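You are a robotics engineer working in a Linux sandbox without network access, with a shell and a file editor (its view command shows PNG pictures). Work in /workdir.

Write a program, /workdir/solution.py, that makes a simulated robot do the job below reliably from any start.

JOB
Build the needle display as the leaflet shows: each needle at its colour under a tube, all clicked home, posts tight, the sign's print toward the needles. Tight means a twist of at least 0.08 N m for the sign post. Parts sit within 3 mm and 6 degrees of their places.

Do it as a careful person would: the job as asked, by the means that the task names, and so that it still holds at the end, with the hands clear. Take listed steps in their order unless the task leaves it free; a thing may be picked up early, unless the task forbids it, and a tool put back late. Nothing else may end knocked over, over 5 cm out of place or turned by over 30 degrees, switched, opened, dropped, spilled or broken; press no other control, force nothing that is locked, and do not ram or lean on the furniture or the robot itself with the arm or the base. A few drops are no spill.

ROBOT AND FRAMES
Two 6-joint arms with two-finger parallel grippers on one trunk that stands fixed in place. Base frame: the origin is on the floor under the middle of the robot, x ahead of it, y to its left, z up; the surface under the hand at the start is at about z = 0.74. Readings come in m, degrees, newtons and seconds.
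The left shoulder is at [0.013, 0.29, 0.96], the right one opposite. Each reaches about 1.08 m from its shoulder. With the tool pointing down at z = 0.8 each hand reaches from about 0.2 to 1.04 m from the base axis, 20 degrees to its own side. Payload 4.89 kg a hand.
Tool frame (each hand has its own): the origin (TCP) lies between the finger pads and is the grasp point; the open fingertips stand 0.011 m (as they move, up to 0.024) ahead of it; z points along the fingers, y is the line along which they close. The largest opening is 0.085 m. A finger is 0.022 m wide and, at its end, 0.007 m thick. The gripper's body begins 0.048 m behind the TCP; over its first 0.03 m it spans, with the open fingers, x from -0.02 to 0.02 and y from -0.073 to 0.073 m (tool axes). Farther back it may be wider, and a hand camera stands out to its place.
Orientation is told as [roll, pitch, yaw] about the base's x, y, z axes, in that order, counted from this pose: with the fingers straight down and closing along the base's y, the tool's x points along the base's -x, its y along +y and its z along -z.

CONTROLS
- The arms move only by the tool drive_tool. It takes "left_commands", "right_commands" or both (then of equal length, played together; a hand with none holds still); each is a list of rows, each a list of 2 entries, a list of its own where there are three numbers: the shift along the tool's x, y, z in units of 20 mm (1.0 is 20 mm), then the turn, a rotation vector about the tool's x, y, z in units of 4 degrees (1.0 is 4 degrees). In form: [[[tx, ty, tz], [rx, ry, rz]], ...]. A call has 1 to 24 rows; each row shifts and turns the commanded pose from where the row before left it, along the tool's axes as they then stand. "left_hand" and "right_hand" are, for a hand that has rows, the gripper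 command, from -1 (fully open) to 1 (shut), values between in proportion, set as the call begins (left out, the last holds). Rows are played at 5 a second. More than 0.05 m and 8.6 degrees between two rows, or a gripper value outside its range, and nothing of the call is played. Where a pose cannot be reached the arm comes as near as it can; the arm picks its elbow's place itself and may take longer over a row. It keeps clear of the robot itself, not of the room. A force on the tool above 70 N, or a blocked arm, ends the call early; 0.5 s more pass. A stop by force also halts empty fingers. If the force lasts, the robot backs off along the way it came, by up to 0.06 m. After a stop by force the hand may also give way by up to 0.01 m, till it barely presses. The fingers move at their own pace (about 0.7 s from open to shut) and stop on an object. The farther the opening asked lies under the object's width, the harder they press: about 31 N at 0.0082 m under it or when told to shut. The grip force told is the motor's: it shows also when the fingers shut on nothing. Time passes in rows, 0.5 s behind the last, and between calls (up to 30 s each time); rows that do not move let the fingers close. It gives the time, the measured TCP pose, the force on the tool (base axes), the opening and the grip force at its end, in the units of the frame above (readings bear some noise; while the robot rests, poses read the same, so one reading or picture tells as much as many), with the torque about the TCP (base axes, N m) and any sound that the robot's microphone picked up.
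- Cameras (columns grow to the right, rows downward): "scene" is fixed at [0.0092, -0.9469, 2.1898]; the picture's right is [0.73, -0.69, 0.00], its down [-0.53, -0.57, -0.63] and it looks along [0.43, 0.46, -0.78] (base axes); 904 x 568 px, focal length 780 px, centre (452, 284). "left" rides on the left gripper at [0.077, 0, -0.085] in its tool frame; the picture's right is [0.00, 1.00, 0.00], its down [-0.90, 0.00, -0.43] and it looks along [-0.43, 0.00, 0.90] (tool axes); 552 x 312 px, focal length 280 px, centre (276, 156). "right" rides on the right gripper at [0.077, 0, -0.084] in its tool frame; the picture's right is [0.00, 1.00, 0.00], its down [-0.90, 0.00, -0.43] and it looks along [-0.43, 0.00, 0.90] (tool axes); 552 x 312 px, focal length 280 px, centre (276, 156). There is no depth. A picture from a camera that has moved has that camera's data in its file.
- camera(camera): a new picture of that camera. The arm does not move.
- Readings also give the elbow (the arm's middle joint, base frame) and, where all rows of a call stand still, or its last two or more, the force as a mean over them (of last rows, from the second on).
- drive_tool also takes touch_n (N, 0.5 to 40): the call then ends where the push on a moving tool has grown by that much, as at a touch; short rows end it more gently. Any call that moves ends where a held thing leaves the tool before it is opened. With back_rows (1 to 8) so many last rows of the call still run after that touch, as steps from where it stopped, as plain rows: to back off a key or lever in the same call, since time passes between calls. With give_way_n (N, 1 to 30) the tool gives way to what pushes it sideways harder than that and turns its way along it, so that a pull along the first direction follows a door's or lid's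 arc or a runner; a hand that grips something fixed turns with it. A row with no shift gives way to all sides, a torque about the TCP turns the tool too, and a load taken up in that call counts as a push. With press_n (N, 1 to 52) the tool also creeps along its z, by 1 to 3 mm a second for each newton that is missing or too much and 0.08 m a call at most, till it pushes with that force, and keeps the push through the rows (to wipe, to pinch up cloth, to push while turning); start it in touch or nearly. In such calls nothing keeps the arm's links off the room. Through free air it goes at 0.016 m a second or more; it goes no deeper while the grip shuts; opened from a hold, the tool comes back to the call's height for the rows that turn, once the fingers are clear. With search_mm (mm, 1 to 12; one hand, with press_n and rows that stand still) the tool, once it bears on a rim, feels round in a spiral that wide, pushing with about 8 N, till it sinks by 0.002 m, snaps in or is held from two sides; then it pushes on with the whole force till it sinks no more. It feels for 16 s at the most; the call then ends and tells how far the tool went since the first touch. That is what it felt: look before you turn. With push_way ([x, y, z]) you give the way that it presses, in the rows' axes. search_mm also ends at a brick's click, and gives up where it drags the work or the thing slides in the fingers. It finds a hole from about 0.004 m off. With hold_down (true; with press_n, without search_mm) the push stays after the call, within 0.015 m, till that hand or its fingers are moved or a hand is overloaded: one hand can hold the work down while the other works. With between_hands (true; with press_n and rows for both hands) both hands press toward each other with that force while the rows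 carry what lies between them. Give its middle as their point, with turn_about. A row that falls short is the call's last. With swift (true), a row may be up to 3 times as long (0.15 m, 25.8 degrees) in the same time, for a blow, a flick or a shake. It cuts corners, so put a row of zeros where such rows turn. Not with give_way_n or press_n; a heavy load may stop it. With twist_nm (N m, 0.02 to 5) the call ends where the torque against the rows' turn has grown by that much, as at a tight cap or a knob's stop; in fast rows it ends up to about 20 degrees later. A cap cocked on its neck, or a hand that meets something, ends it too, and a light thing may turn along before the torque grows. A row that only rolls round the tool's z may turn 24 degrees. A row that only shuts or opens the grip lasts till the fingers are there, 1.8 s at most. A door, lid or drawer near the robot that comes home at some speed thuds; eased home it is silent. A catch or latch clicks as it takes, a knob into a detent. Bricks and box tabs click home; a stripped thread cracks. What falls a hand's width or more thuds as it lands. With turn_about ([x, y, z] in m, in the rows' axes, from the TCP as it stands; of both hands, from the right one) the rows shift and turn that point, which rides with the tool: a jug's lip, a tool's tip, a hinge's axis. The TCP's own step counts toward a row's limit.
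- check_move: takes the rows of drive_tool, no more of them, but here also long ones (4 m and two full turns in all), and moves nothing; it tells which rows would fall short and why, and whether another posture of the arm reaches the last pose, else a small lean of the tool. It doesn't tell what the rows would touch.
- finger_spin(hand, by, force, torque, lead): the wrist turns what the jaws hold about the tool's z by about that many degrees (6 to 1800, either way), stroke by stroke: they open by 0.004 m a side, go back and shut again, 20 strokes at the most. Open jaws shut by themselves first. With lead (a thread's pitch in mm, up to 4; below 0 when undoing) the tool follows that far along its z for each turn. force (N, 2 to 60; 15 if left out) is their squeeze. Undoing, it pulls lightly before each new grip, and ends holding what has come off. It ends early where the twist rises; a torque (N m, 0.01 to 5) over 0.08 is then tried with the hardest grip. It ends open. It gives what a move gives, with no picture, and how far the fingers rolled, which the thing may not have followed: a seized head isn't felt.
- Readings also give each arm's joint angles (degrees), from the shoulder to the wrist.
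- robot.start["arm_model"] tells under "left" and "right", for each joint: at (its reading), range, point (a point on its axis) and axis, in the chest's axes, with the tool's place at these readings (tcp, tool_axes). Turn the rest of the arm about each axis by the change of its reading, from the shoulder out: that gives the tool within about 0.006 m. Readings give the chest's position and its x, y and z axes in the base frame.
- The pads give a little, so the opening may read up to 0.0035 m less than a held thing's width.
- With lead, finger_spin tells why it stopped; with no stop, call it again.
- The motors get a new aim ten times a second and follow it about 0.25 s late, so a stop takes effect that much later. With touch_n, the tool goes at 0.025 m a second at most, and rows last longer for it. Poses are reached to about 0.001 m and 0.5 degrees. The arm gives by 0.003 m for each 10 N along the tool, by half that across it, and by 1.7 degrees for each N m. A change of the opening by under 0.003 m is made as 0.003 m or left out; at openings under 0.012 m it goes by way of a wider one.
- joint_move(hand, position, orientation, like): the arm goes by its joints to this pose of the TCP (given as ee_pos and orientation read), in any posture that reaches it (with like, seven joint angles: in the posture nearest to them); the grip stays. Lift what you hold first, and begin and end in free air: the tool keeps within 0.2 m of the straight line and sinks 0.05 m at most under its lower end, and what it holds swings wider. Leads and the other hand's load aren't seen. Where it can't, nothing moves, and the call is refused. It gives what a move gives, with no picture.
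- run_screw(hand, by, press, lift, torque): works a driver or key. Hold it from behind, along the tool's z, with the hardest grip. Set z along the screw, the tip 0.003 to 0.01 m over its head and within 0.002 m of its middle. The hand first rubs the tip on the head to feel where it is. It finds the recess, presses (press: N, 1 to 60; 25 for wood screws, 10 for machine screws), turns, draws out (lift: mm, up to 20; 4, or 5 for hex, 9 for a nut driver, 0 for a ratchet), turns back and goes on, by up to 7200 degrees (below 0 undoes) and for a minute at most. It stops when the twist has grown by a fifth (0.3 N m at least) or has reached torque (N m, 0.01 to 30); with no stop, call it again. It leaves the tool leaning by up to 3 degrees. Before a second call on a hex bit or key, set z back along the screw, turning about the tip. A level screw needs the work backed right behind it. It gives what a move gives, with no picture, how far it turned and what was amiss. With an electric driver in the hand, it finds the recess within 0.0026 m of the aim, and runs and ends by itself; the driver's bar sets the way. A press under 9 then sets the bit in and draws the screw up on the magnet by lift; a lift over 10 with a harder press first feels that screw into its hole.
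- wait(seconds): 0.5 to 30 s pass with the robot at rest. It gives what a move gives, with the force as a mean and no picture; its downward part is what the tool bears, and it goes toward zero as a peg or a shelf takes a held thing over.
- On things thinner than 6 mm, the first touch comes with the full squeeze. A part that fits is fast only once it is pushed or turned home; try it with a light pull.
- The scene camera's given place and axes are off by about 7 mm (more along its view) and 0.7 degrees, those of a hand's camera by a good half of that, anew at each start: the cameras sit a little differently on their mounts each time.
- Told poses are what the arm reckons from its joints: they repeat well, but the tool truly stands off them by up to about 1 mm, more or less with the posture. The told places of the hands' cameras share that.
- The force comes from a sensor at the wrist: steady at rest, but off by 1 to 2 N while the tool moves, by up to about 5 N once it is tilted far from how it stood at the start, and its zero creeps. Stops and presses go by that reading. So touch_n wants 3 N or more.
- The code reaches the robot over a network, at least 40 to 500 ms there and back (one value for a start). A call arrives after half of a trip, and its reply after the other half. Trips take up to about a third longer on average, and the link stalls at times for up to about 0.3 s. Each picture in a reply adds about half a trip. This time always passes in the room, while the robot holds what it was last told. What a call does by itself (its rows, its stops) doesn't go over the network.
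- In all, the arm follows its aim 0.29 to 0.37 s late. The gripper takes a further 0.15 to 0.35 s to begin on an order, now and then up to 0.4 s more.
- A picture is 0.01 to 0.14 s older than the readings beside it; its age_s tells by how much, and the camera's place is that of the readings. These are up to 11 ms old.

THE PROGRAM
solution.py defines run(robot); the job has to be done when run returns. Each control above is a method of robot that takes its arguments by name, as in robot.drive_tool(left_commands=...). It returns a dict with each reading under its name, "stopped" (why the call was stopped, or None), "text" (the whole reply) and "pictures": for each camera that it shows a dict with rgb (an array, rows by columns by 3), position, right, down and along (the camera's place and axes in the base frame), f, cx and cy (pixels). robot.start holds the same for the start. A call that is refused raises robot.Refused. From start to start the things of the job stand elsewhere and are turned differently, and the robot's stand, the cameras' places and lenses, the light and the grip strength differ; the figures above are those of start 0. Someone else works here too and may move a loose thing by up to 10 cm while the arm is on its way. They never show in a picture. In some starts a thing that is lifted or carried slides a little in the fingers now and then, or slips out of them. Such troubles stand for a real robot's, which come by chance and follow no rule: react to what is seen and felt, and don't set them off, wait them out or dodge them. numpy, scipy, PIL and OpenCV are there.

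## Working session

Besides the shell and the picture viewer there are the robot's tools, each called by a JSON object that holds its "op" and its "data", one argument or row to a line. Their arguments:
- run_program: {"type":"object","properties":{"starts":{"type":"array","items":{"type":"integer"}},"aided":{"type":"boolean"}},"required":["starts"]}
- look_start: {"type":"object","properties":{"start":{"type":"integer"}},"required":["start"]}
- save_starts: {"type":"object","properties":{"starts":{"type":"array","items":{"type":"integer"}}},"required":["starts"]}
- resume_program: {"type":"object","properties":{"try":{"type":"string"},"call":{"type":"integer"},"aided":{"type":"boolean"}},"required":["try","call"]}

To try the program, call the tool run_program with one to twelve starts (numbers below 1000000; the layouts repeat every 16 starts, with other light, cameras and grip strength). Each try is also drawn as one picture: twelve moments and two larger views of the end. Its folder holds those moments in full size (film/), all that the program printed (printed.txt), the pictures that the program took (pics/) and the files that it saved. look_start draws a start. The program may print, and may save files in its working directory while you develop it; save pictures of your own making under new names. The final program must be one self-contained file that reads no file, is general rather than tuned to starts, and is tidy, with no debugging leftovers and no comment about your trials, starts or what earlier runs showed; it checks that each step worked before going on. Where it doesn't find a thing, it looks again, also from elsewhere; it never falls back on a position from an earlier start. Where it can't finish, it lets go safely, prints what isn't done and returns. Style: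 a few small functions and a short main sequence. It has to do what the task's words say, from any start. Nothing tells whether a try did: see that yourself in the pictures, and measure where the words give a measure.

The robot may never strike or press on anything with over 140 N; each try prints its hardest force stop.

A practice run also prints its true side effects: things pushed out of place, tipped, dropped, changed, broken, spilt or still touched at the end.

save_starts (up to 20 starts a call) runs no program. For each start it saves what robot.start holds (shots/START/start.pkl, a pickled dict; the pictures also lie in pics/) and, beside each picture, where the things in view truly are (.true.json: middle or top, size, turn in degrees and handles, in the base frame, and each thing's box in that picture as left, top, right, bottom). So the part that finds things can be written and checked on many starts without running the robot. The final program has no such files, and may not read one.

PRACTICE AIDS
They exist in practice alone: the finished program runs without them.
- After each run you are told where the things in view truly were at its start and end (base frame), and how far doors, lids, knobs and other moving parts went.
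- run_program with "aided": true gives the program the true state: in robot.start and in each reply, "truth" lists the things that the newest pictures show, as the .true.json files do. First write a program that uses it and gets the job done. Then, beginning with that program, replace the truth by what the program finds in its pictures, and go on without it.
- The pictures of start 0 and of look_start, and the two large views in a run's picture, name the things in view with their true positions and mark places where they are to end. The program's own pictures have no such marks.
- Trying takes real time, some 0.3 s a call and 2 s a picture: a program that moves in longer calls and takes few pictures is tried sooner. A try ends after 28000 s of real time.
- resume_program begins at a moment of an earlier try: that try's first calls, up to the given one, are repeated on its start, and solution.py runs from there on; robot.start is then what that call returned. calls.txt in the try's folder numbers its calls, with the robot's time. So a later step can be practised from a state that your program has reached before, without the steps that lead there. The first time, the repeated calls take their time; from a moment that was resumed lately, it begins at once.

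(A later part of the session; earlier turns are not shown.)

```bash
cd /workdir && cat src/d_view.py src/e_base.py
```

```text
# ---------------------------------------------------------------- pictures

# A tint is (red - green, blue - green, lightness) in logarithms, counted from the table's grey.
PAINTS = {'pink': (0.52, 0.25), 'yellow': (0.17, -1.3), 'green': (-0.86, -0.53), 'blue': (-0.69, 0.61),
          'purple': (0.49, 0.82), 'orange': (0.67, -0.82), 'red': (1.1, 0.08), 'board': (-0.24, 0.36),
          'glass': (-0.09, 0.035), 'steel': (-0.02, 0.07, -0.3), 'white': (0.03, 0, 0.38)}
SHEEN = (0.01, 0.06, -0.01)     # of a lying post, with the lightness counted at 7 in 100


def likeness(tints, tint):
    """About 1 for this tint, 0 for the table, and less for what differs even more."""
    tint = np.float32(tint)
    return 1 - np.log2(1 + np.linalg.norm(tints[..., :len(tint)] - tint, axis=-1) / np.linalg.norm(tint))


def median(image, size):
    """An image with values of about -3 to 1, without the details of under half this size."""
    levels = np.uint8(np.nan_to_num(60 * image + 190).clip(0, 255))
    return (cv2.medianBlur(levels, size) - np.float32(190)) / 60 + 0 * image


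def paint_map(tints, paint):
    """A paint's likeness all over a picture. A needle's shaft shows as a thin line, dark or bright."""
    if paint == 'shaft':
        return np.minimum(2 * np.abs(tints[..., 2] - median(tints[..., 2], 15)), 1)
    if paint == 'sheen':
        return (3 * median(likeness(tints * [1, 1, 0.07], SHEEN), 7) - 0.3).clip(0, 1)
    return likeness(tints, PAINTS[paint])


class View:
    """A picture with its camera's geometry, corrected by what the arm has learnt about its camera."""

    def __init__(self, picture, arm):
        self.rgb = picture['rgb'].astype(np.float32)
        if arm.grey is None:
            pixels = self.rgb.reshape(-1, 3)
            arm.grey = np.median(pixels[np.argsort(pixels.sum(1))[len(pixels) * 6 // 10:-len(pixels) // 8]], 0)
        self.rgb /= arm.grey
        red, green, blue = np.log(cv2.GaussianBlur(self.rgb, (0, 0), 0.7) + 0.04).transpose(2, 0, 1)
        self.tint = np.stack([red - green, blue - green, (red + green + blue) / 3], -1)
        table = (np.abs(self.tint) < [0.06, 0.06, 0.4]).all(-1)
        self.tint -= np.median(self.tint[table], 0) if table.mean() > 0.1 else 0
        self.focal, self.middle = picture['f'], np.array([picture['cx'], picture['cy']])
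        self.told = shift(picture['position'])
        self.told[:3, :3] = Rotation.from_matrix(
            np.stack([picture['right'], picture['down'], picture['along']], 1)).as_matrix()
        self.correct(arm.camera_error)
        finger = np.concatenate([finger_points(arm.opening), [[0.02, 0.07, -0.055], [0.02, 0.01, -0.055]]])
        for side in (1, -1):
            self.hide(apply(arm.pose, finger * [1, side, 1]), 10)

    def hide(self, points, border):
        """Blanks the part of the picture that these points span."""
        outline, hidden = cv2.convexHull(np.int32(self.pixels(points))), np.zeros(self.rgb.shape[:2], np.uint8)
        cv2.polylines(cv2.fillPoly(hidden, [outline], 1), [outline], True, 1, border)
        self.tint[hidden > 0], self.maps = np.nan, {}

    def correct(self, error):
        self.pose = self.told @ shift(error[:3]) @ spin(error[3:])
        self.eye = self.pose[:3, 3]

    def pixels(self, points):
        local = (np.asarray(points) - self.eye) @ self.pose[:3, :3]
        return local[..., :2] / np.maximum(local[..., 2:], 1e-3) * self.focal + self.middle

    def at_height(self, pixels, z):
        rays = (np.asarray(pixels, float) - self.middle) / self.focal @ self.pose[:3, :2].T + self.pose[:3, 2]
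        return self.eye + rays * (z - self.eye[2]) / np.minimum(rays[..., 2:], -1e-3)

    def sample(self, image, points):
        """The image's values where these points show; nan outside it."""
        pixels = self.pixels(points)
        return ndimage.map_coordinates(image, [pixels[..., 1], pixels[..., 0]], order=1, cval=np.nan)

    def shows(self, points):
        return np.isfinite(self.sample(self.tint[..., 0], np.atleast_2d(points)))

    def likeness(self, paint):
        if paint not in self.maps:
            self.maps = dict(list(self.maps.items())[-2:])
            self.maps[paint] = paint_map(self.tint, paint)
        return self.maps[paint]


def contrast(view, paint, edges, poses, inside, outside):
    """For each pose, the summed contrast across a prism's outline, and the length of outline in view."""
    points, stretch, face, other = edges
    eyes = np.einsum('nji,nj->ni', poses[:, :3, :3], view.eye - poses[:, :3, 3])
    facing = [(points * normal).sum(1) - eyes @ normal.T for normal in (face, other)]
    pose, edge = np.nonzero(facing[0] * facing[1] < 0)
    rays = points[edge] - eyes[pose]
    outward, pixel = np.cross(stretch[edge], rays), np.linalg.norm(rays, axis=1, keepdims=True) / view.focal
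    length = np.linalg.norm(outward, axis=1) / pixel[:, 0] ** 2 / view.focal
    outward = unit(outward * np.sign((outward * (face + other)[edge]).sum(1, keepdims=True)))
    steps = np.array([-np.maximum(inside, 1.4 * pixel), np.maximum(outside, 1.4 * pixel)]) * outward
    inner, outer = view.sample(view.likeness(paint),
                               (poses[pose, :3, :3] @ (rays + steps)[..., None])[..., 0] + view.eye)
    value = np.tanh(2 * (inner - outer))
    seen = np.isfinite(value)
    return [np.bincount(pose[seen], w[seen], len(poses)) for w in (value * length, length)]


def scores(shape, poses, views, slack=0.0):
    """How well the shape shows in the views within slack of each of these poses: 0 not at all, 1 perfectly."""
    poses, parts = np.asarray(poses), []
    for (paint, edges), (_, _, _, *half) in zip(shape.rims, shape.pieces):
        if paint:
            total, length = sum((contrast(view, paint, edges, poses, min(slack, *half), slack) for view in views),
                                np.zeros((2, len(poses))))
            parts.append(total / (length + 20))
    sunk = TABLE - 0.0015 - (poses[:, 2, :3] @ shape.points.T).min(1) - poses[:, 2, 3]
    return np.mean(parts, 0) - 30 * sunk.clip(0)


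def refine(thing, views, spread, rounds=14):
    """Fits a thing's pose to the views, searching about spread (x, y, z, three turns) far; gives its score."""
    random, scatter = np.random.default_rng(0), np.eye(6)
    for level in range(rounds):
        steps = random.multivariate_normal(np.zeros(6), scatter, 16)
        steps = np.concatenate([steps, -steps])
        fits = scores(thing.shape, nudged(thing, steps * spread), views, 1.5 * spread[0] * 0.8 ** level)
        best = steps[np.argsort(fits)[-7:]]
        thing.pose = nudged(thing, best.mean(0, keepdims=True) * spread)[0]
        scatter = 0.55 * scatter + 0.35 * best.T @ best / len(best)
    thing.score = scores(thing.shape, [thing.pose], views)[0]
    return thing.score


def nudged(thing, steps):
    """The thing's poses after small shifts, and turns about its anchor."""
    poses, turns = np.tile(thing.pose, (len(steps), 1, 1)), Rotation.from_rotvec(steps[:, 3:], True).as_matrix()
    poses[:, :3, :3] = turns @ thing.pose[:3, :3]
    poses[:, :3, 3] = thing.anchor + steps[:, :3] + turns @ (thing.pose[:3, 3] - thing.anchor)
    return poses


def gap_to(things, points):
    return np.min([np.full(points.shape[:-1], np.inf)] + [thing.distance(points) for thing in things], 0)


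def spots(views, paint, radius, decoys):
    """The places where several views show a patch of this paint that is not on a decoy, the clearest first."""
    patches, found = [], []
    for view in views:
        size = 0.6 * radius * view.focal / (view.eye[2] - TABLE)
        image = np.nan_to_num(view.likeness(paint)).clip(-0.5, 1)
        patch = cv2.GaussianBlur(image, (0, 0), size) - cv2.GaussianBlur(image, (0, 0), 2.5 * size)
        patches.append(patch + 0 * view.tint[..., 0])
    for view, patch in zip(views, patches):
        peaks = np.argwhere((patch > 0.06) & (patch == ndimage.maximum_filter(np.nan_to_num(patch), 7)))
        peaks = peaks[np.argsort(-patch[tuple(peaks.T)])]
        rays = view.at_height(peaks[:, None, ::-1], TABLE + np.arange(0.004, 0.25, 0.002)[:, None])
        rays = rays[gap_to(decoys, rays).min(1) > 0.002][:40, :48]
        values = np.array([other.sample(image, rays) for other, image in zip(views, patches)])
        strengths = (np.nansum(values, 0) - np.nan_to_num(values).max(0)) / np.isfinite(values).sum(0).clip(2)
        found += [(strength.max(), ray[strength.argmax()]) for strength, ray in zip(strengths, rays)]
    places = np.zeros((0, 3))
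    for strength, point in sorted(found, key=lambda spot: -spot[0]):
        if strength > 0.03 and np.all(np.linalg.norm(places - point, axis=1) > 1.3 * radius):
            places = np.vstack([places, point])
    return places


# ---------------------------------------------------------------- the base

# The base's frame lies on its top, in the middle of the row of labels; x points to the collars.
BASE_TOP = TABLE + 0.025
LABELS = {colour: np.array([0.0, 0.042 * (3 - i), 0.0]) for i, colour in enumerate(COLOURS)}
LABEL_HALF = np.array([0.017, 0.007])
LABEL_CORNERS = grid((-0.008, 0.008), (-0.018, 0.018), [0])
COLLAR_X, HOLE_X, HOLE_Y = 0.023, 0.0645, 0.158
SHAPES['base'] = Shape((None, -0.025, 0, 0.046, 0.175))
SHAPES['collar'] = Shape((None, 0, 0.007, 0.0098), (None, 0.007, 0.016, 0.0021))
COLLARS = {colour: shift(LABELS[colour] + [COLLAR_X, 0, 0]) for colour in COLOURS}

# The kind and the pose on the base of each part, in the order in which they go on.
SEATS = {**{colour + ' needle': (colour, COLLARS[colour] @ shift(0, 0, 0.007)) for colour in COLOURS[::-1]},
         **{colour + ' tube': ('tube', COLLARS[colour]) for colour in COLOURS},
         'left post': ('post', shift(HOLE_X, HOLE_Y, -0.006)), 'right post': ('post', shift(HOLE_X, -HOLE_Y, -0.006)),
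         'sign': ('sign', shift(HOLE_X, 0, 0.094))}


def label_middle(view, middle, angle, colour):
    """The pixel of a label's middle, from the places of its four edges."""
    axes = turn('z', angle)[:3, :2].T
    channel, steps = view.rgb[..., colour.argmax()], np.linspace(0.003, -0.003, 25)
    for k in (0, 1):
        edges = []
        for sign in (1, -1):
            points = (middle + sign * (LABEL_HALF[k] + steps)[:, None, None] * axes[k]
                      + np.linspace(-0.75, 0.75, 21)[:, None] * LABEL_HALF[1 - k] * axes[1 - k])
            profile = view.sample(channel, points).mean(1)
            profile -= (colour.max() + profile[:4].mean()) / 2
            i = np.argmax(profile > 0)
            if i == 0:
                return None
            edges.append(np.interp(0, profile[i - 1:i + 1], steps[i - 1:i + 1]))
        middle = middle + axes[k] * (edges[0] - edges[1]) / 2
    return view.pixels(middle)


def label_candidates(view):
    """The colours and middle pixels of all patches that have a label's size."""
    vivid, found = 2 * view.rgb.max(2) - view.rgb.min(2), []
    for level in (1.15, 0.95, 0.75, 1.35, 0.6):
        for outline in cv2.findContours(np.uint8(vivid > level), cv2.RETR_LIST, cv2.CHAIN_APPROX_NONE)[0]:
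            if len(outline) < 30:
                continue
            flat = np.float32(view.at_height(outline[:, 0], BASE_TOP)[:, :2] * 1000)
            (x, y), (long, short), angle = cv2.minAreaRect(flat)
            if long < short:
                long, short, angle = short, long, angle + 90
            if 30 < long < 38 and 11 < short < 17 and cv2.contourArea(flat) > 0.78 * long * short:
                inside = cv2.fillPoly(np.zeros(vivid.shape, np.uint8), [outline], 1) > 0
                tint = np.median(view.tint[inside], 0)[:2]
                if np.isnan(tint).any():
                    continue
                colour = max(COLOURS, key=lambda name: 0.15 if name == 'white' else tint @ unit(PAINTS[name]))
                pixel = label_middle(view, np.array([x / 1000, y / 1000, BASE_TOP]), angle,
                                     np.median(view.rgb[inside], 0))
                if pixel is not None and all(np.linalg.norm(pixel - other) > 5 for _, other in found):
                    found.append((colour, pixel))
    return found


def rough_base(view, labels):
    """The base's frame from two or more labels of one view."""
    names = sorted(labels, key=COLOURS.index)
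    places = view.at_height([labels[name] for name in names], BASE_TOP)
    x, y, _ = places[0] - places[-1]
    heading = turn('z', np.degrees(np.arctan2(-x, y)))
    return shift(np.mean(places - apply(heading, [LABELS[name] for name in names]), 0)) @ heading


def labels_in_place(view, candidates, base, within):
    return {colour: pixel for colour, pixel in candidates
            if np.linalg.norm(view.at_height(pixel, BASE_TOP) - apply(base, LABELS[colour])) < within}


def find_labels(view):
    """The pixels of the base's labels by colour: the largest set of candidates that fits the row."""
    candidates, best = label_candidates(view), {}
    for pair in map(dict, itertools.combinations(candidates, 2)):
        if len(pair) == 2:
            best = max(best, labels_in_place(view, candidates, rough_base(view, pair), 0.008), key=len)
    return best if len(best) > 2 else {}


def calibrate(views):
    """The camera's mounting error and the base's frame that explain the labels in all views."""
    sightings = [(view, labels) for view, labels in ((v, find_labels(v)) for v in views) if labels]
    if len(sightings) < 3:
        raise Trouble('the labels on the base are not in view')
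    rough = rough_base(*max(sightings, key=lambda s: len(s[1])))

    def misfit(x):
        base, errors = rough @ shift(x[6:9]) @ spin(x[9] * UP), [x[:3] / 0.04, x[3:6] / 0.08, x[8:9] / 0.004]
        for view, labels in sightings:
            view.correct(x[:6])
            errors += [view.pixels(apply(base, LABELS[name])) - pixel for name, pixel in labels.items()]
        return np.concatenate(errors)

    fit = least_squares(misfit, np.zeros(10), x_scale=0.01, loss='soft_l1', f_scale=0.4)
    if np.abs(fit.fun).mean() > 0.4:
        raise Trouble('the views of the base do not agree')
    return fit.x[:6], rough @ shift(fit.x[6:9]) @ spin(fit.x[9] * UP)
```

```bash
cd /workdir && cat src/f_find.py src/g_bench.py
```

```text
# ---------------------------------------------------------------- finding the things

CELL = 0.0025
GRID = np.stack([*np.mgrid[0.45:1.2:CELL, -0.8:0.8:CELL], np.full((300, 640), TABLE + 0.012)], -1)
AIMS = np.array([turn('yz', [90, yaw]) for yaw in range(0, 360, 5)])


def best_views(views, point, count=4):
    near = sorted((view for view in views if view.shows(point)), key=lambda view: np.linalg.norm(view.eye - point))
    return near[:count]


def foot_heights(kind):
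    """The heights at which a needle, tube or post can stand: on the table, on the base and on its board."""
    return np.array([TABLE, BASE_TOP, TABLE + (0.005 if kind == 'post' else 0.012)])


def levelled(rod, views):
    """A lying rod fitted as if it lay level on the nearest surface."""
    heights = np.array([TABLE, TABLE + 0.012, BASE_TOP]) + rod.shape.radius
    anchor = [*rod.anchor[:2], heights[np.abs(heights - rod.anchor[2] + 0.001).argmin()]]
    level = Thing(rod.kind, along(anchor, rod.pose[:3, 2] * [1, 1, 0]) @ shift(-rod.shape.anchor * UP))
    refine(level, views, [0.001, 0.001, 0, 0, 0, 1.5], 8)
    return level


def thread_first(post, views):
    """Turns a lying post end for end if its darker stub, which is the thread, is not at its foot."""
    stubs = post.anchor + np.outer([-1, 1], np.linspace(0.049, 0.056, 8))[..., None] * post.pose[:3, 2]
    votes = [max(0, 0.6 - abs(unit(view.eye - post.anchor) @ post.pose[:3, 2]))
             * np.diff(view.sample(view.tint[..., 2], stubs).mean(1)) for view in views]
    if np.nansum(votes) < 0:
        post.pose = along(2 * post.anchor - post.pose[:3, 3], -post.pose[:3, 2])


def slide(thing, views, axis, reach, slack):
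    """Moves a thing along one of its axes to where it fits the views best."""
    poses = [thing.pose @ shift(step * np.eye(3)[axis]) for step in np.arange(-reach, reach + 1e-6, slack)]
    fits = scores(thing.shape, poses, views, slack)
    thing.pose, thing.score = poses[fits.argmax()], fits.max()


def fit_rod(rod, views):
    """Fits the pose of a needle, tube or post; one that stands keeps its height."""
    refine(rod, views, [0.002, 0.002, 0, 0, 0, 0] if rod.standing else [0.002] * 3 + [5] * 3)
    rod.pose = along(rod.pose[:3, 3], rod.pose[:3, 2])
    if not rod.standing:
        level = levelled(rod, views)
        if near(level.pose, rod.pose, 0.008, 4.5) or rod.kind != 'tube' and level.score > 0.75 * rod.score:
            rod.pose, rod.score = level.pose, level.score
    if rod.kind == 'post' and rod.on_table:
        thread_first(rod, views)
    return rod


def guesses_at(kind, spot, views):
    """The likeliest ways for a needle, tube or post to stand or lie with its anchor near a spot."""
    shape, views = Thing(kind, AIMS[0]).shape, best_views(views, spot, 3)
    guesses = [along([*spot[:2], height], UP) for height in foot_heights(kind)
               if abs(height + shape.anchor - spot[2]) < shape.half_length + 0.006]
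    if spot[2] < TABLE + 0.055:
        aims = shift(spot) @ AIMS @ shift(-shape.anchor * UP)
        fits = scores(shape, aims, views, 0.004)
        peaks = np.flatnonzero(fits == ndimage.maximum_filter(fits, 9, mode='wrap'))
        guesses += list(aims[peaks[np.argsort(-fits[peaks])[:2]]])
    rods = [Thing(kind, pose) for pose in guesses]
    for rod in rods:
        slide(rod, views, 2, 0 if rod.standing else shape.half_length, 0.003)
    return rods


def guesses_on(kind, board, views):
    """The likeliest places for a needle, tube or post to stand on a board."""
    shape, views, rods = SHAPES[kind], best_views(views, board.anchor), []
    feet = GRID[board.distance(GRID - 0.006 * UP) < -0.005] * [1, 1, 0] + foot_heights(kind)[-1] * UP
    alike = sum(np.nan_to_num(view.sample(view.likeness(shape.paint), feet + shape.anchor * UP)) for view in views)
    poses = np.array([shift(foot) for foot in feet[np.argsort(-alike)[:200]]])
    for fit, pose in sorted(zip(scores(shape, poses, views, 0.003), poses), key=lambda guess: -guess[0]):
        if all(np.linalg.norm(rod.pose - pose) > 0.02 for rod in rods):
            rods.append(Thing(kind, pose, score=fit))
    return rods


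def right_colour(rod, views):
    tints = [[view.sample(view.tint[..., k], rod.anchor[None])[0] for k in range(2)]
             for view in best_views(views, rod.anchor)]
    tint = np.median(tints or [[0, 0]], 0)
    return rod.kind == min(COLOURS + ['red', 'board'], key=lambda name: np.linalg.norm(tint - PAINTS[name][:2]))


def aimed_anew(rod, views):
    """A level rod with its anchor in the same place, that points where the views suggest."""
    aims = shift(rod.anchor) @ AIMS @ shift(-rod.shape.anchor * UP)
    return fit_rod(Thing(rod.kind, aims[scores(rod.shape, aims, views, 0.002).argmax()]), views)


def plausible(rod, others):
    """Whether a rod rests on something, and runs into nothing."""
    others = [thing for thing in others if thing.kind != 'leaflet']
    spine = apply(rod.pose, np.linspace(0.01, rod.shape.length - 0.005, 12)[:, None] * UP)
    return (min(gap_to(others, rod.outline).min(), rod.outline[:, 2].min() - TABLE) < 0.005
            and gap_to([thing for thing in others if thing.kind != 'studs'], spine).min() > 0.25 * rod.shape.radius)


def rank(rod):
    """Sorts the likeliest first; what stands upright on a board is hard to mistake, and counts for more."""
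    return -rod.score * (1.5 if rod.standing and rod.kind != 'tube' and rod.pose[2, 3] > TABLE + 0.002 else 1)


def find_rods(views, kind, count, others):
    """Up to so many things of a kind that the views show, and that don't run into the others."""
    shape, found = Thing(kind, AIMS[0]).shape, []
    places = spots(views, shape.paint, shape.radius, [thing for thing in others if thing.kind in ('leaflet', 'sign')])
    places = places[gap_to([thing for thing in others if thing.kind != 'studs'], places) > 0.003]
    guesses = [rod for spot in places[:2 * count + 8] for rod in guesses_at(kind, spot, views)]
    guesses += [rod for board in others if board.kind == 'board' for rod in guesses_on(kind, board, views)]
    rods = [fit_rod(rod, best_views(views, rod.anchor))
            for rod in sorted(guesses, key=rank)[:3 * count + 4] if rod.clarity > 0.33]
    if kind in COLOURS:
        rods = [rod for rod in rods if right_colour(rod, views)]
        rods += [aimed_anew(rod, best_views(views, rod.anchor)) for rod in rods if not rod.standing]
    for rod in sorted(rods, key=rank):
        if rod.clarity > 1 and plausible(rod, others + found):
            found.append(rod)
    return found[:count]


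def find_on_seats(views, kind, seats):
    """Parts of a kind that stand loose on these seats."""
    rods = [Thing(kind, seat) for seat in seats]
    for rod in rods:
        slide(rod, best_views(views, rod.anchor), 2, 0 if kind == 'post' else 0.008, 0.001)
    return [rod for rod in rods if rod.clarity > 0.5 and fit_rod(rod, best_views(views, rod.anchor)).clarity > 1]


def from_above(views):
    """The mean tint that the views show at each place of the table; nan where fewer than two show it."""
    total, count = np.zeros(GRID.shape), np.zeros(GRID.shape)
    for view in views:
        near = np.linalg.norm(GRID - view.eye, axis=-1) < 0.55
        tint = np.stack([view.sample(view.tint[..., k], GRID[near]) for k in range(3)], -1)
        total[near] += np.nan_to_num(tint)
        count[near] += np.isfinite(tint)
    return total / np.where(count < 2, np.nan, count)


def patches(plan, paint, least_area):
    """The places that make up each large patch of a paint in the view from above."""
    labels, count = ndimage.label(ndimage.binary_opening(paint_map(plan, paint) > 0.4))
    found = [GRID[labels == k + 1] for k in range(count)]
    return [np.float32(places[:, :2]) for places in found if len(places) * CELL ** 2 > least_area]


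def find_boards(plan, views):
    """The racks, with their studs, and the small board that holds the posts."""
    boards = []
    for places in patches(plan, 'board', 0.003):
        middle, size, angle = cv2.minAreaRect(places)
        pose = shift(*middle, TABLE) @ turn('z', angle + 90 * (size[0] < size[1]))
        board = Thing('board', pose, SHAPES['rack' if min(size) > 0.075 else 'post board'])
        nearest = best_views(views, board.anchor)
        slide(board, nearest, 0, 0.04, 0.004)
        if refine(board, nearest, [0.002, 0.002, 0, 0, 0, 1]) > LEAST_SCORE['board']:
            boards += [board, Thing('studs', board.pose)] if board.shape is SHAPES['rack'] else [board]
    return boards


def fit_sign(sign, views, released):
    """Fits the sign's pose; the print tells its front, and it can't have changed ends since it left a hand."""
    free = abs(sign.pose[2, 1]) > 1e-6
    for scale in (1, 0.5, 0.2):
        refine(sign, views, scale * np.array([0.003, 0.003, 0.003 * free, 3 * free, 3 * free, 0.8 + 2 * free]))
        slide(sign, views, 1, scale * 0.05, scale * 0.002)
    if lettering(sign, 1, views) > lettering(sign, -1, views):
        sign.pose = sign.pose @ turn('z', 180)
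    if sign.pose[:3, 1] @ released.get('sign', sign.pose)[:3, 1] < 0:
        sign.pose = sign.pose @ shift(sign.shape.length * UP) @ turn('x', 180)
    return sign


def level_signs(plan):
    """Guesses for a sign on the table, on its edge or on its face."""
    stances = np.eye(4), shift(-0.017, 0, 0.01) @ turn('y', 90)
    for places, stance in itertools.product(patches(plan, 'red', 0.003), stances):
        dx, dy, x, y = cv2.fitLine(places, cv2.DIST_L1, 0, 1e-5, 1e-4)[:, 0]
        yield Thing('sign', shift(x, y, TABLE) @ turn('z', np.degrees(np.arctan2(-dx, dy))) @ stance)


def propped_signs(views):
    """Guesses for a sign that rests on other things: where the planes through two pictures of it meet."""
    sightings, signs = [], []
    for view in views:
        labels = ndimage.label(ndimage.binary_opening(view.likeness('red') > 0.4, iterations=2))[0]
        pixels = np.argwhere(labels == np.bincount(labels[labels > 0], minlength=2).argmax())[:, ::-1]
        if 2000 < len(pixels) < 40000:
            rays = np.linalg.svd(unit(view.at_height(pixels, TABLE) - view.eye), full_matrices=False)[2]
            sightings.append((view.eye, rays[0], rays[2]))
    for (eye, ray, normal), (other_eye, _, other_normal) in itertools.combinations(sightings, 2):
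        point = eye + ray * ((other_eye - eye) @ other_normal) / (ray @ other_normal)
        axis = np.cross(normal, other_normal)
        for roll in (0, -90) if np.linalg.norm(axis) > 0.2 and TABLE < point[2] < TABLE + 0.17 else ():
            signs.append(Thing('sign', along(point, axis) @ turn('yx', [roll, 90]) @ shift(0, 0, -0.017)))
            slide(signs[-1], best_views(views, point), 1, 0.15, 0.008)
    return sorted(signs, key=rank)[:4]


def find_sign(plan, views, released):
    """The sign, as a list of one or none."""
    guesses = [(1, sign) for sign in level_signs(plan)] + [(0.85, sign) for sign in propped_signs(views)]
    clarity, sign = best((trust * fit_sign(sign, best_views(views, sign.anchor, 6), released).clarity, sign)
                         for trust, sign in guesses)
    return [sign] if clarity > 1 else []


def lettering(sign, side, views):
    """How much the lightness changes along a face of the sign: over 0 for print, under 0 for none, 0 if unseen."""
    points = apply(sign.pose, grid([0.01 * side], np.arange(-0.1, 0.1, 0.004), (0.014, 0.017, 0.02)))
    steps = np.abs([np.diff(view.sample(view.tint[..., 2], points).reshape(-1, 3).T) for view in views
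                    if side * unit(view.eye - sign.anchor) @ sign.pose[:3, 0] > 0.25])
    return np.nanmedian(steps) - 0.075 if np.isfinite(steps).sum() > 40 else 0


def find_leaflet(plan):
    """The leaflet, from its lower edge: the longest straight step from grey to white."""
    paper, best = (plan[..., 2] + 3 * plan[..., 0]).clip(-0.1), (0,)
    paper = np.float32(np.where(plan[..., 2] > -0.3, paper, np.nan))
    for yaw in range(-40, 41):
        matrix = cv2.getRotationMatrix2D((320, 220), -yaw, 1)
        turned = cv2.warpAffine(paper, matrix, paper.shape[::-1], borderValue=np.nan)
        step = np.nan_to_num(np.roll(turned, -3, 0) - np.roll(turned, 3, 0)).clip(-0.2, 0.2)
        edge = cv2.blur(step, (int(0.42 / CELL), 1), borderType=cv2.BORDER_CONSTANT)
        row, column = np.unravel_index(edge.argmax(), edge.shape)
        best = max(best, (edge.max(), yaw, *cv2.invertAffineTransform(matrix) @ [column, row, 1]))
    _, yaw, column, row = best
    foot = shift(*GRID[0, 0, :2] + CELL * np.array([row, column]), TABLE) @ turn('z', yaw)
    return Thing('leaflet', foot @ turn('y', 18) @ shift(0.02, 0, 0))


# ---------------------------------------------------------------- moving among the things

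PARK = shift(0.42, -0.62, 1.05) @ DOWN      # of the right arm
DETOURS = sorted(itertools.product((0, 3, 6, 10, 15, 22), (0, 15, 35)), key=sum)


class Bench:
    """The two arms and what is known about the things on the table."""

    def __init__(self, robot):
        self.arms = [Arm(robot, side, self) for side in ('left', 'right')]
        self.base = None
        self.bare = None            # the places where the table is seen to be bare
        self.fixtures, self.pegs, self.loose = [], [], []
        self.tried = []             # the tool poses of the grasps so far
        self.released = {}          # for each kind of part, the pose in which it last left a hand
        self.clicks = 0             # how many parts are clicked home, going by the snaps and pops that were heard
        self.last_pop = np.eye(4)   # where the hand was at the last pop
        self.fitted, self.tight = {}, set()     # the seats that are filled, and the posts that are screwed in

    def things(self, but=None):
        parts = [('base', shift(0.036, 0, 0)), *(('collar', seat) for seat in COLLARS.values()), *self.fitted.values()]
        built = [] if self.base is None else [Thing(kind, self.base @ seat) for kind, seat in parts]
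        among_studs = not but or but.kind == 'tube' and not but.standing
        return [thing for thing in built + self.fixtures + self.pegs + self.loose
                if thing is not but and (among_studs or thing.kind != 'studs')]

    def lacking(self, names=SEATS):
        return [name for name in names if name not in self.fitted]

    def exposed(self):
        """The fitted parts by name, but for the posts and the needles under tubes."""
        return {name: Thing(kind, self.base @ seat) for name, (kind, seat) in self.fitted.items()
                if kind != 'post' and kind + ' tube' not in self.fitted}

    def doubt(self, tool):
        """What speaks against a grasp that was tried before."""
        return 0.003 * sum(np.linalg.norm(tool[:3, 3] - tried[:3, 3]) < 0.006
                           and np.abs(np.diag(tool.T @ tried)[:3]).min() > 0.965 for tried in self.tried)

    def other(self, arm):
        return self.arms[arm is self.arms[0]]

    def arms_for(self, point):
        """Both arms, the nearer one first."""
        return self.arms if point[1] > 0 else self.arms[::-1]


def room(arm, postures, opening, things, held=None):
    """The least gap between the things and an arm, with what it holds, over these postures."""
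    if any(angles is None for angles in postures):
        return -np.inf
    hand, spheres = hand_spheres(opening), []
    if held:
        hand = np.vstack([hand, np.pad(apply(held.pose, held.shape.points), [(0, 0), (0, 1)])])
    for tool, links in map(arm.skeleton, postures):
        links = np.vstack([np.linspace(*links[:2], 6), links[2:]])
        spheres += [np.c_[apply(tool, hand[:, :3]), hand[:, 3]], np.c_[links, np.full(len(links), 0.062)]]
    spheres = np.concatenate(spheres)
    return (np.minimum(spheres[:, 2] - TABLE, gap_to(things, spheres[:, :3])) - spheres[:, 3]).min()


def route(arm, goal, opening, things):
    """Tool poses that lead to a goal by the joints, with the arm raised and folded as far as the things ask."""
    start, end = arm.angles, arm.joints(goal, 5)
    need = room(arm, [start, end], opening, things, arm.held)
    for lift, fold in DETOURS if end is not None else []:
        detour = np.array([0, -lift - fold / 2, fold, fold / 2 - lift, 0, 0])
        count = int(((np.abs(end - start) + 3 * np.abs(detour)) / [2.5, 2.5, 4, 6, 6, 6]).max()) + 2
        t = np.linspace(0, np.pi, count + 1)[1:, None]
        way = (start + (end - start) * (1 - np.cos(t)) / 2 + detour * np.sin(t)).clip(JOINT_LOW - 5, JOINT_HIGH + 5)
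        if room(arm, way, opening, things, arm.held) > min(0.02, need - 0.2 * abs(need)):
            poses = [arm.skeleton(angles)[0] for angles in way]
            return [pose for a, b in zip([arm.pose] + poses, poses) for pose in line(a, b, 0.042, 7.5)]
    return None


def go(bench, arm, goal, opening=None):
    """Takes an arm through free air to a pose; tells if there was a way."""
    way = route(arm, goal, opening or arm.opening, bench.things())
    if way and arm.drive(way, opening):
        raise Trouble('the arm was stopped on its way')
    return bool(way)


def park(bench, arm):
    place = arm.mirror @ PARK @ arm.mirror
    if not near(arm.pose, place, 0.03, 10) and not go(bench, arm, place):
        raise Trouble('the %s arm finds no way back' % arm.side)


def travel(bench, arm, goal, opening=None):
    park(bench, bench.other(arm))
    if not go(bench, arm, goal, opening):
        raise Trouble('the %s arm finds no free way' % arm.side)


def gaze(point, distance, heading, lean):
    """The tool pose from which the hand's camera sees a point clear of the fingers."""
    ray = apply(turn('y', -18), distance * UP)
    return shift(point) @ turn('yz', [-lean, heading]) @ DOWN @ shift(-ray - [0.077, 0, -0.085])


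def look_at(bench, arm, point, distance, heading=0, lean=5):
    """A view of a point from about this distance, heading and lean, or from as near to them as the arm gets."""
    park(bench, bench.other(arm))
    changes = itertools.product((0, 0.04, 0.08, 0.14), (0, 20, -20, 45, -45, 90, -90), (0, 10, 20, 30, -15))
    for farther, aside, flatter in sorted(changes, key=lambda c: 400 * c[0] + abs(c[1]) + abs(c[2])):
        pose = gaze(point, distance + farther, heading + aside, lean + flatter)
        if room(arm, [arm.joints(pose)], arm.opening, bench.things(), arm.held) > 0.025 and go(bench, arm, pose):
            return arm.look()
    raise Trouble('there is no way to look at a place')


# ---------------------------------------------------------------- looking round

def sweep(bench, arm, heading):
    """Views of an arm's half of the table, with the camera turned to this heading."""
    arm.grip(FULL_OPENING)
    side, ahead = 1 if arm.side == 'left' else -1, np.cos(np.radians(heading))
    rows = [(0.64, 5, 1), (0.78, 5, -1), (0.92, 20, 1)]
    return [look_at(bench, arm, [x + 0.04 * (1 - ahead), side * y, TABLE], 0.31, side * heading, lean * ahead)
            for x, lean, order in rows for y in (0.48, 0.26, 0.04)[::order]]


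def best_base(views):
    view, labels = max(((view, find_labels(view)) for view in views), key=lambda sighting: len(sighting[1]))
    if len(labels) < 3:
        raise Trouble('the labels on the base are not in view')
    return rough_base(view, labels)


def learn_camera(bench, arm, views):
    """Finds out how the hand's camera sits, from these views and more of the base's labels."""
    point = apply(best_base(views), [0, 0.06 if arm.side == 'left' else -0.06, 0])
    views += [look_at(bench, arm, point, 0.22, heading, lean) for heading, lean in ((-90, 0), (0, 25), (90, 0))]
    arm.camera_error = calibrate(views)[0]
    for view in views:
        view.correct(arm.camera_error)


def blank(views, outlines):
    """Takes what is accounted for out of the views, so that it isn't taken for something else."""
    for view, outline in itertools.product(views, outlines):
        view.hide(outline, 3)


def find_parts(bench, views, plan, kind):
    """The loose parts of a kind, on the table or standing on their seats."""
    seats = [bench.base @ SEATS[name][1] for name in bench.lacking() if SEATS[name][0] == kind]
    if not seats:
        return []
    if kind == 'sign':
        return find_sign(plan, views, bench.released)
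    if kind in COLOURS:
        blank(views, [apply(bench.base, LABELS[kind] + LABEL_CORNERS)])
    found = find_on_seats(views, kind, seats)
    found += find_rods(views, kind, len(seats), bench.things() + found)
    if kind == 'post':
        found = [post for post in found if post.standing]
        blank(views, [post.outline for post in found])
        found += find_rods(views, kind, len(seats), bench.things() + found)
    return sorted(found, key=rank)[:len(seats)]


def survey(bench, headings):
    """Looks over the whole table and finds all things on it anew."""
    views = []
    for arm in bench.arms[::-1]:
        seen = [view for heading in headings for view in sweep(bench, arm, heading)]
        if not arm.camera_error.any():
            learn_camera(bench, arm, seen)
        views += seen
    plan = from_above(views)
    bench.base, bench.bare = best_base(views), (np.abs(plan) < [0.08, 0.08, 0.35]).all(-1)
    uncovered = {colour for view in views for colour in find_labels(view)}
    blank(views, [apply(bench.base, LABELS[colour] + LABEL_CORNERS) for colour in uncovered]
          + [Thing(kind, bench.base @ seat).outline for kind, seat in bench.fitted.values()])
    bench.fixtures, bench.loose = (bench.fixtures[:1] or [find_leaflet(plan)]) + find_boards(plan, views), []
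    for kind in ['sign', 'tube', 'post'] + COLOURS[::-1]:
        bench.loose += find_parts(bench, views, plan, kind)
```

```bash
cd /workdir && cat src/h_pick.py
```

```text
# ---------------------------------------------------------------- planning a move

ROOMY, TIGHT = 0.008, -0.002
WIDE, NARROW = 0.009, 0.006     # the play with which the fingers come down on a part, and leave it
EASY_POSTURE = np.array([0, 30, 75, 105, 90, 0])

# How a part is handled: the height of the fingertips on it when it stands and when it lies, the height
# from which the hand comes straight down, and the heights and widths at which it can be held just to shift it.
Handling = collections.namedtuple('Handling', 'standing lying rise holds')
HANDLING = {'tube': Handling(0.053, 0.054, 0.075, [(0.033, 0.022), (0.012, 0.022), (0.054, 0.022)]),
            'post': Handling(0.08, 0.04, 0.055, [(0.057, 0.016), (0.025, 0.016), (0.09, 0.016)]),
            'sign': Handling(0.02, None, 0.035, []),
            **dict.fromkeys(COLOURS, Handling(0.008, 0.0155, 0.06, [(0.013, 0.012), (0.006, 0.012)]))}

# A grasp is the tool's pose in the part's frame; the goal is where the action is to leave the part.
Grasp = collections.namedtuple('Grasp', 'pose width')
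Plan = collections.namedtuple('Plan', 'merit action arm part grasp goal')


def best(options):
    return max(options, key=lambda option: option[0], default=(-np.inf, None))


def grasp_on(width, height, lean, depth, corner=0, flip=0):
    """A grasp with the fingertips' middle, or a corner, at this height and that deep beyond a part's axis."""
    return Grasp(shift(depth, 0, height) @ turn('y', -lean) @ DOWN
                 @ shift(0.011 * corner, 0, -tip_reach(width)) @ turn('z', flip), width)


def spun(grasp, angle):
    return grasp._replace(pose=turn('z', angle) @ grasp.pose)


def seating_grasps(part):
    """The grasps from which a part can go straight to its seat."""
    handling, radius = HANDLING[part.kind], part.shape.radius
    width = 2 * radius
    if part.kind == 'sign':
        return [spun(grasp_on(width, handling.standing, lean, 0.005, 0, flip), side) for side in (90, -90)
                for lean, flip in ((10, 0), (25, 0), (10, 180), (25, 180), (35, 180), (45, 180)) if part.standing]
    if part.standing:
        return [grasp_on(width, handling.standing, lean, 0.003) for lean in (15, 25, 35, 45)]
    return [grasp_on(width, handling.lying, lean, radius - 0.0024, 1) for lean in (45, 38, 52)
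            if part.on_table or part.kind == 'tube']


def sign_grasps(roll):
    """The off-centre grasps from above on a sign that has rolled so far about its length."""
    width, height = (0.034, -0.003) if abs(roll) == 90 else (0.02, 0.003)
    return [Grasp(shift(0, -offset * side, SHAPES['sign'].anchor) @ turn('zy', [90 * side, roll])
                  @ grasp_on(width, height, lean, 0, 0, flip).pose, width)
            for offset, side, lean, flip in grid((0.06, 0.12, 0.155), (1, -1), (0, 20, 35), (0, 180))]


def carrying_grasps(part):
    """The grasps from above by which a part can be set down elsewhere as it is, each with how insecure it is."""
    if part.kind == 'sign':
        yield from ((grasp, 10 * abs(grasp.pose[1, 3])) for grasp in sign_grasps(0))
        return
    radius = HANDLING[part.kind].holds[0][1] / 2
    stances = [*grid([90], (0, 0.7, -0.7, 1.15, -1.15)), (65, 1), (115, -1), (45, 1), (135, -1)]
    bites = [(radius - 0.003, 0), (0.004, 0), *grid([0.0035], (20, -20)), *grid([0.0016], (10, -10, 35, -35))]
    for (height, width), (lean, corner), (depth, roll), flip in itertools.product(
            HANDLING[part.kind].holds, stances, bites, (0, 180)):
        risk = (depth < 0.002) + (abs(roll) > 30) + (abs(corner) > 1) + (abs(lean - 90) > 30)
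        yield spun(grasp_on(width, height, lean, depth, corner, flip), roll), risk
    if part.kind != 'post':
        length = part.shape.length
        for side, flip in itertools.product((0, 0.6, -0.6), (90, -90)):
            ends = grasp_on(length, length / 2, 90, min(0.005, radius - 0.0025))
            yield Grasp(ends.pose @ turn('z', flip) @ shift(0.011 * side, 0, 0), length), 2 * (part.kind != 'tube')


def access(arm, part_pose, kind, grasp, play, things):
    """How good a grasp is to come straight down to: the room on the way, less a little for an awkward posture."""
    pose, opening = part_pose @ grasp.pose, grasp.width + play
    angles = arm.joints(pose)
    gap = room(arm, [angles], opening, things)
    if gap < TIGHT:
        return -np.inf
    way = [arm.joints(backed(pose, z)) for z in np.linspace(0.006, HANDLING[kind].rise + 0.004, 5)]
    gap = min(ROOMY, gap + 0.006 * (gap > 0.0005), room(arm, way, opening, things))
    return gap - 6e-6 * np.abs(angles - EASY_POSTURE).sum() if gap > TIGHT else -np.inf


def direct_plans(bench, arm, parts, seat):
    """The ways for an arm to take one of these parts straight to the seat."""
    seat, goals = bench.base @ seat, {}
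    for part in parts:
        things = bench.things(part)
        for k, grasp in enumerate(seating_grasps(part)):
            merit, angle = best((access(arm, part.pose, part.kind, spun(grasp, angle), WIDE, things), angle)
                                for angle in (part.spins if part.standing else [0]))
            if merit == -np.inf:
                continue
            if (part.standing, k) not in goals:
                deep = seat if part.kind in COLOURS else raised(seat, -0.004)       # it may slide up in the fingers
                goals[part.standing, k] = best((access(arm, deep, part.kind, spun(grasp, end), NARROW, things), end)
                                               for end in part.spins)
            goal_merit, end = goals[part.standing, k]
            yield Plan(np.dot(sorted([merit, goal_merit]), [0.9, 0.1]), insert, arm, part, spun(grasp, angle),
                       inverse(bench.base) @ seat @ turn('z', end - angle))


def inland(area, points):
    """How deep these points lie within an area of the table."""
    cells = (points - GRID[0, 0])[..., :2] / CELL
    return ndimage.map_coordinates(ndimage.distance_transform_edt(area) * CELL, np.moveaxis(cells, -1, 0), order=0)


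def resting_places(bench, arm, kind, standing):
    """Poses on bare table in which a part has room all round, and can be taken from to its seat."""
    bare, things, shape = ndimage.binary_closing(bench.bare, iterations=2), bench.things(), SHAPES[kind]
    table, points = ndimage.binary_fill_holes(bare), GRID[::8, ::8].reshape(-1, 3)
    points = points[inland(bare, points) > 0.035]
    cost = (np.linalg.norm(apply(arm.mirror, points) - [0.74, -0.25, TABLE], axis=1)
            - 12 * np.minimum(gap_to(things, points), 0.075) - 12 * np.minimum(inland(table, points), 0.12))
    stance = np.eye(4) if standing else shift(-shape.length / 2, 0, shape.radius) @ turn('y', 90)
    poses = np.array([shift(x, y, TABLE) @ turn('z', yaw) @ stance
                      for x, y, _ in points[np.argsort(cost)[:24:4]] for yaw in range(0, 360, 30)])
    outlines = np.array([apply(pose, shape.points) for pose in poses])
    free = (gap_to(things, outlines).min(1) > 0.008) & (inland(table, outlines).min(1) > 0.015)
    return [pose for pose in poses[free]
            if access(arm, pose, kind, seating_grasps(Thing(kind, pose))[0], WIDE, things) > 0.005][:24]


def detour_plans(bench, arm, parts, _):
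    """The ways for an arm to set one of these parts down where it is easier to take."""
    parts = [part for part in parts if part.standing == (part.kind == 'sign')]
    ways = [(access(arm, part.pose, part.kind, grasp, WIDE, things) - 0.001 * risk
             - bench.doubt(part.pose @ grasp.pose), part, grasp)
            for part in parts for things in [bench.things(part)] for grasp, risk in carrying_grasps(part)]
    ways = sorted((way for way in ways if way[0] > -np.inf), key=lambda way: -way[0])[:6]
    places = resting_places(bench, arm, parts[0].kind, parts[0].standing) if ways else []
    for merit, part, grasp in ways:
        goal_merit, goal = best((access(arm, pose, part.kind, grasp, NARROW, bench.things(part)), pose)
                                for pose in places)
        yield Plan(min(merit, goal_merit) - 0.003, lay_down, arm, part, grasp, goal)


def righting_plans(bench, arm, parts, _):
    """The ways for an arm to take a fallen sign, and hold its top edge out to the other arm."""
    for sign, roll in itertools.product([part for part in parts if part.kind == 'sign'], (90, -90, 180, -180)):
        goal = shift(0.6, 0, 1.0) @ turn('zyz', [180 * (roll > 0), abs(roll) / 2, 90 * arm.mirror[1, 1]])
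        for grasp in sign_grasps(roll) if (sign.pose @ turn('y', roll))[2, 2] > 0.8 else []:
            if arm.joints(goal @ grasp.pose) is not None:
                merit = access(arm, sign.pose, 'sign', grasp, WIDE, bench.things(sign)) - 0.01 * abs(grasp.pose[1, 3])
                yield Plan(merit, hand_over, arm, sign, grasp, goal)


def choose(bench, names):
    """The best next move towards filling one of these seats, and that seat's name."""
    firsts = {SEATS[name][0]: name for name in names[::-1]}
    options = []
    for name in sorted(firsts.values(), key=names.index):
        kind, seat = SEATS[name]
        parts, space = [part for part in bench.loose if part.kind == kind], Thing(kind, bench.base @ seat)
        parts = [part for part in parts if space.distance(part.outline).min() < 0.003] or parts     # in the way first
        arms = bench.arms_for(parts[0].anchor) if parts else []
        for family, arm in itertools.product((direct_plans, detour_plans, righting_plans), arms):
            options += [(plan.merit - bench.doubt(plan.part.pose @ plan.grasp.pose), plan, name)
                        for plan in family(bench, arm, parts, seat) if plan.merit > -np.inf]
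            if best(options)[0] > 0.002:
                return best(options)[1:]
    if not options:
        raise Trouble('no part for the %s is to be seen, or to be got at' % names[0])
    return best(options)[1:]
```

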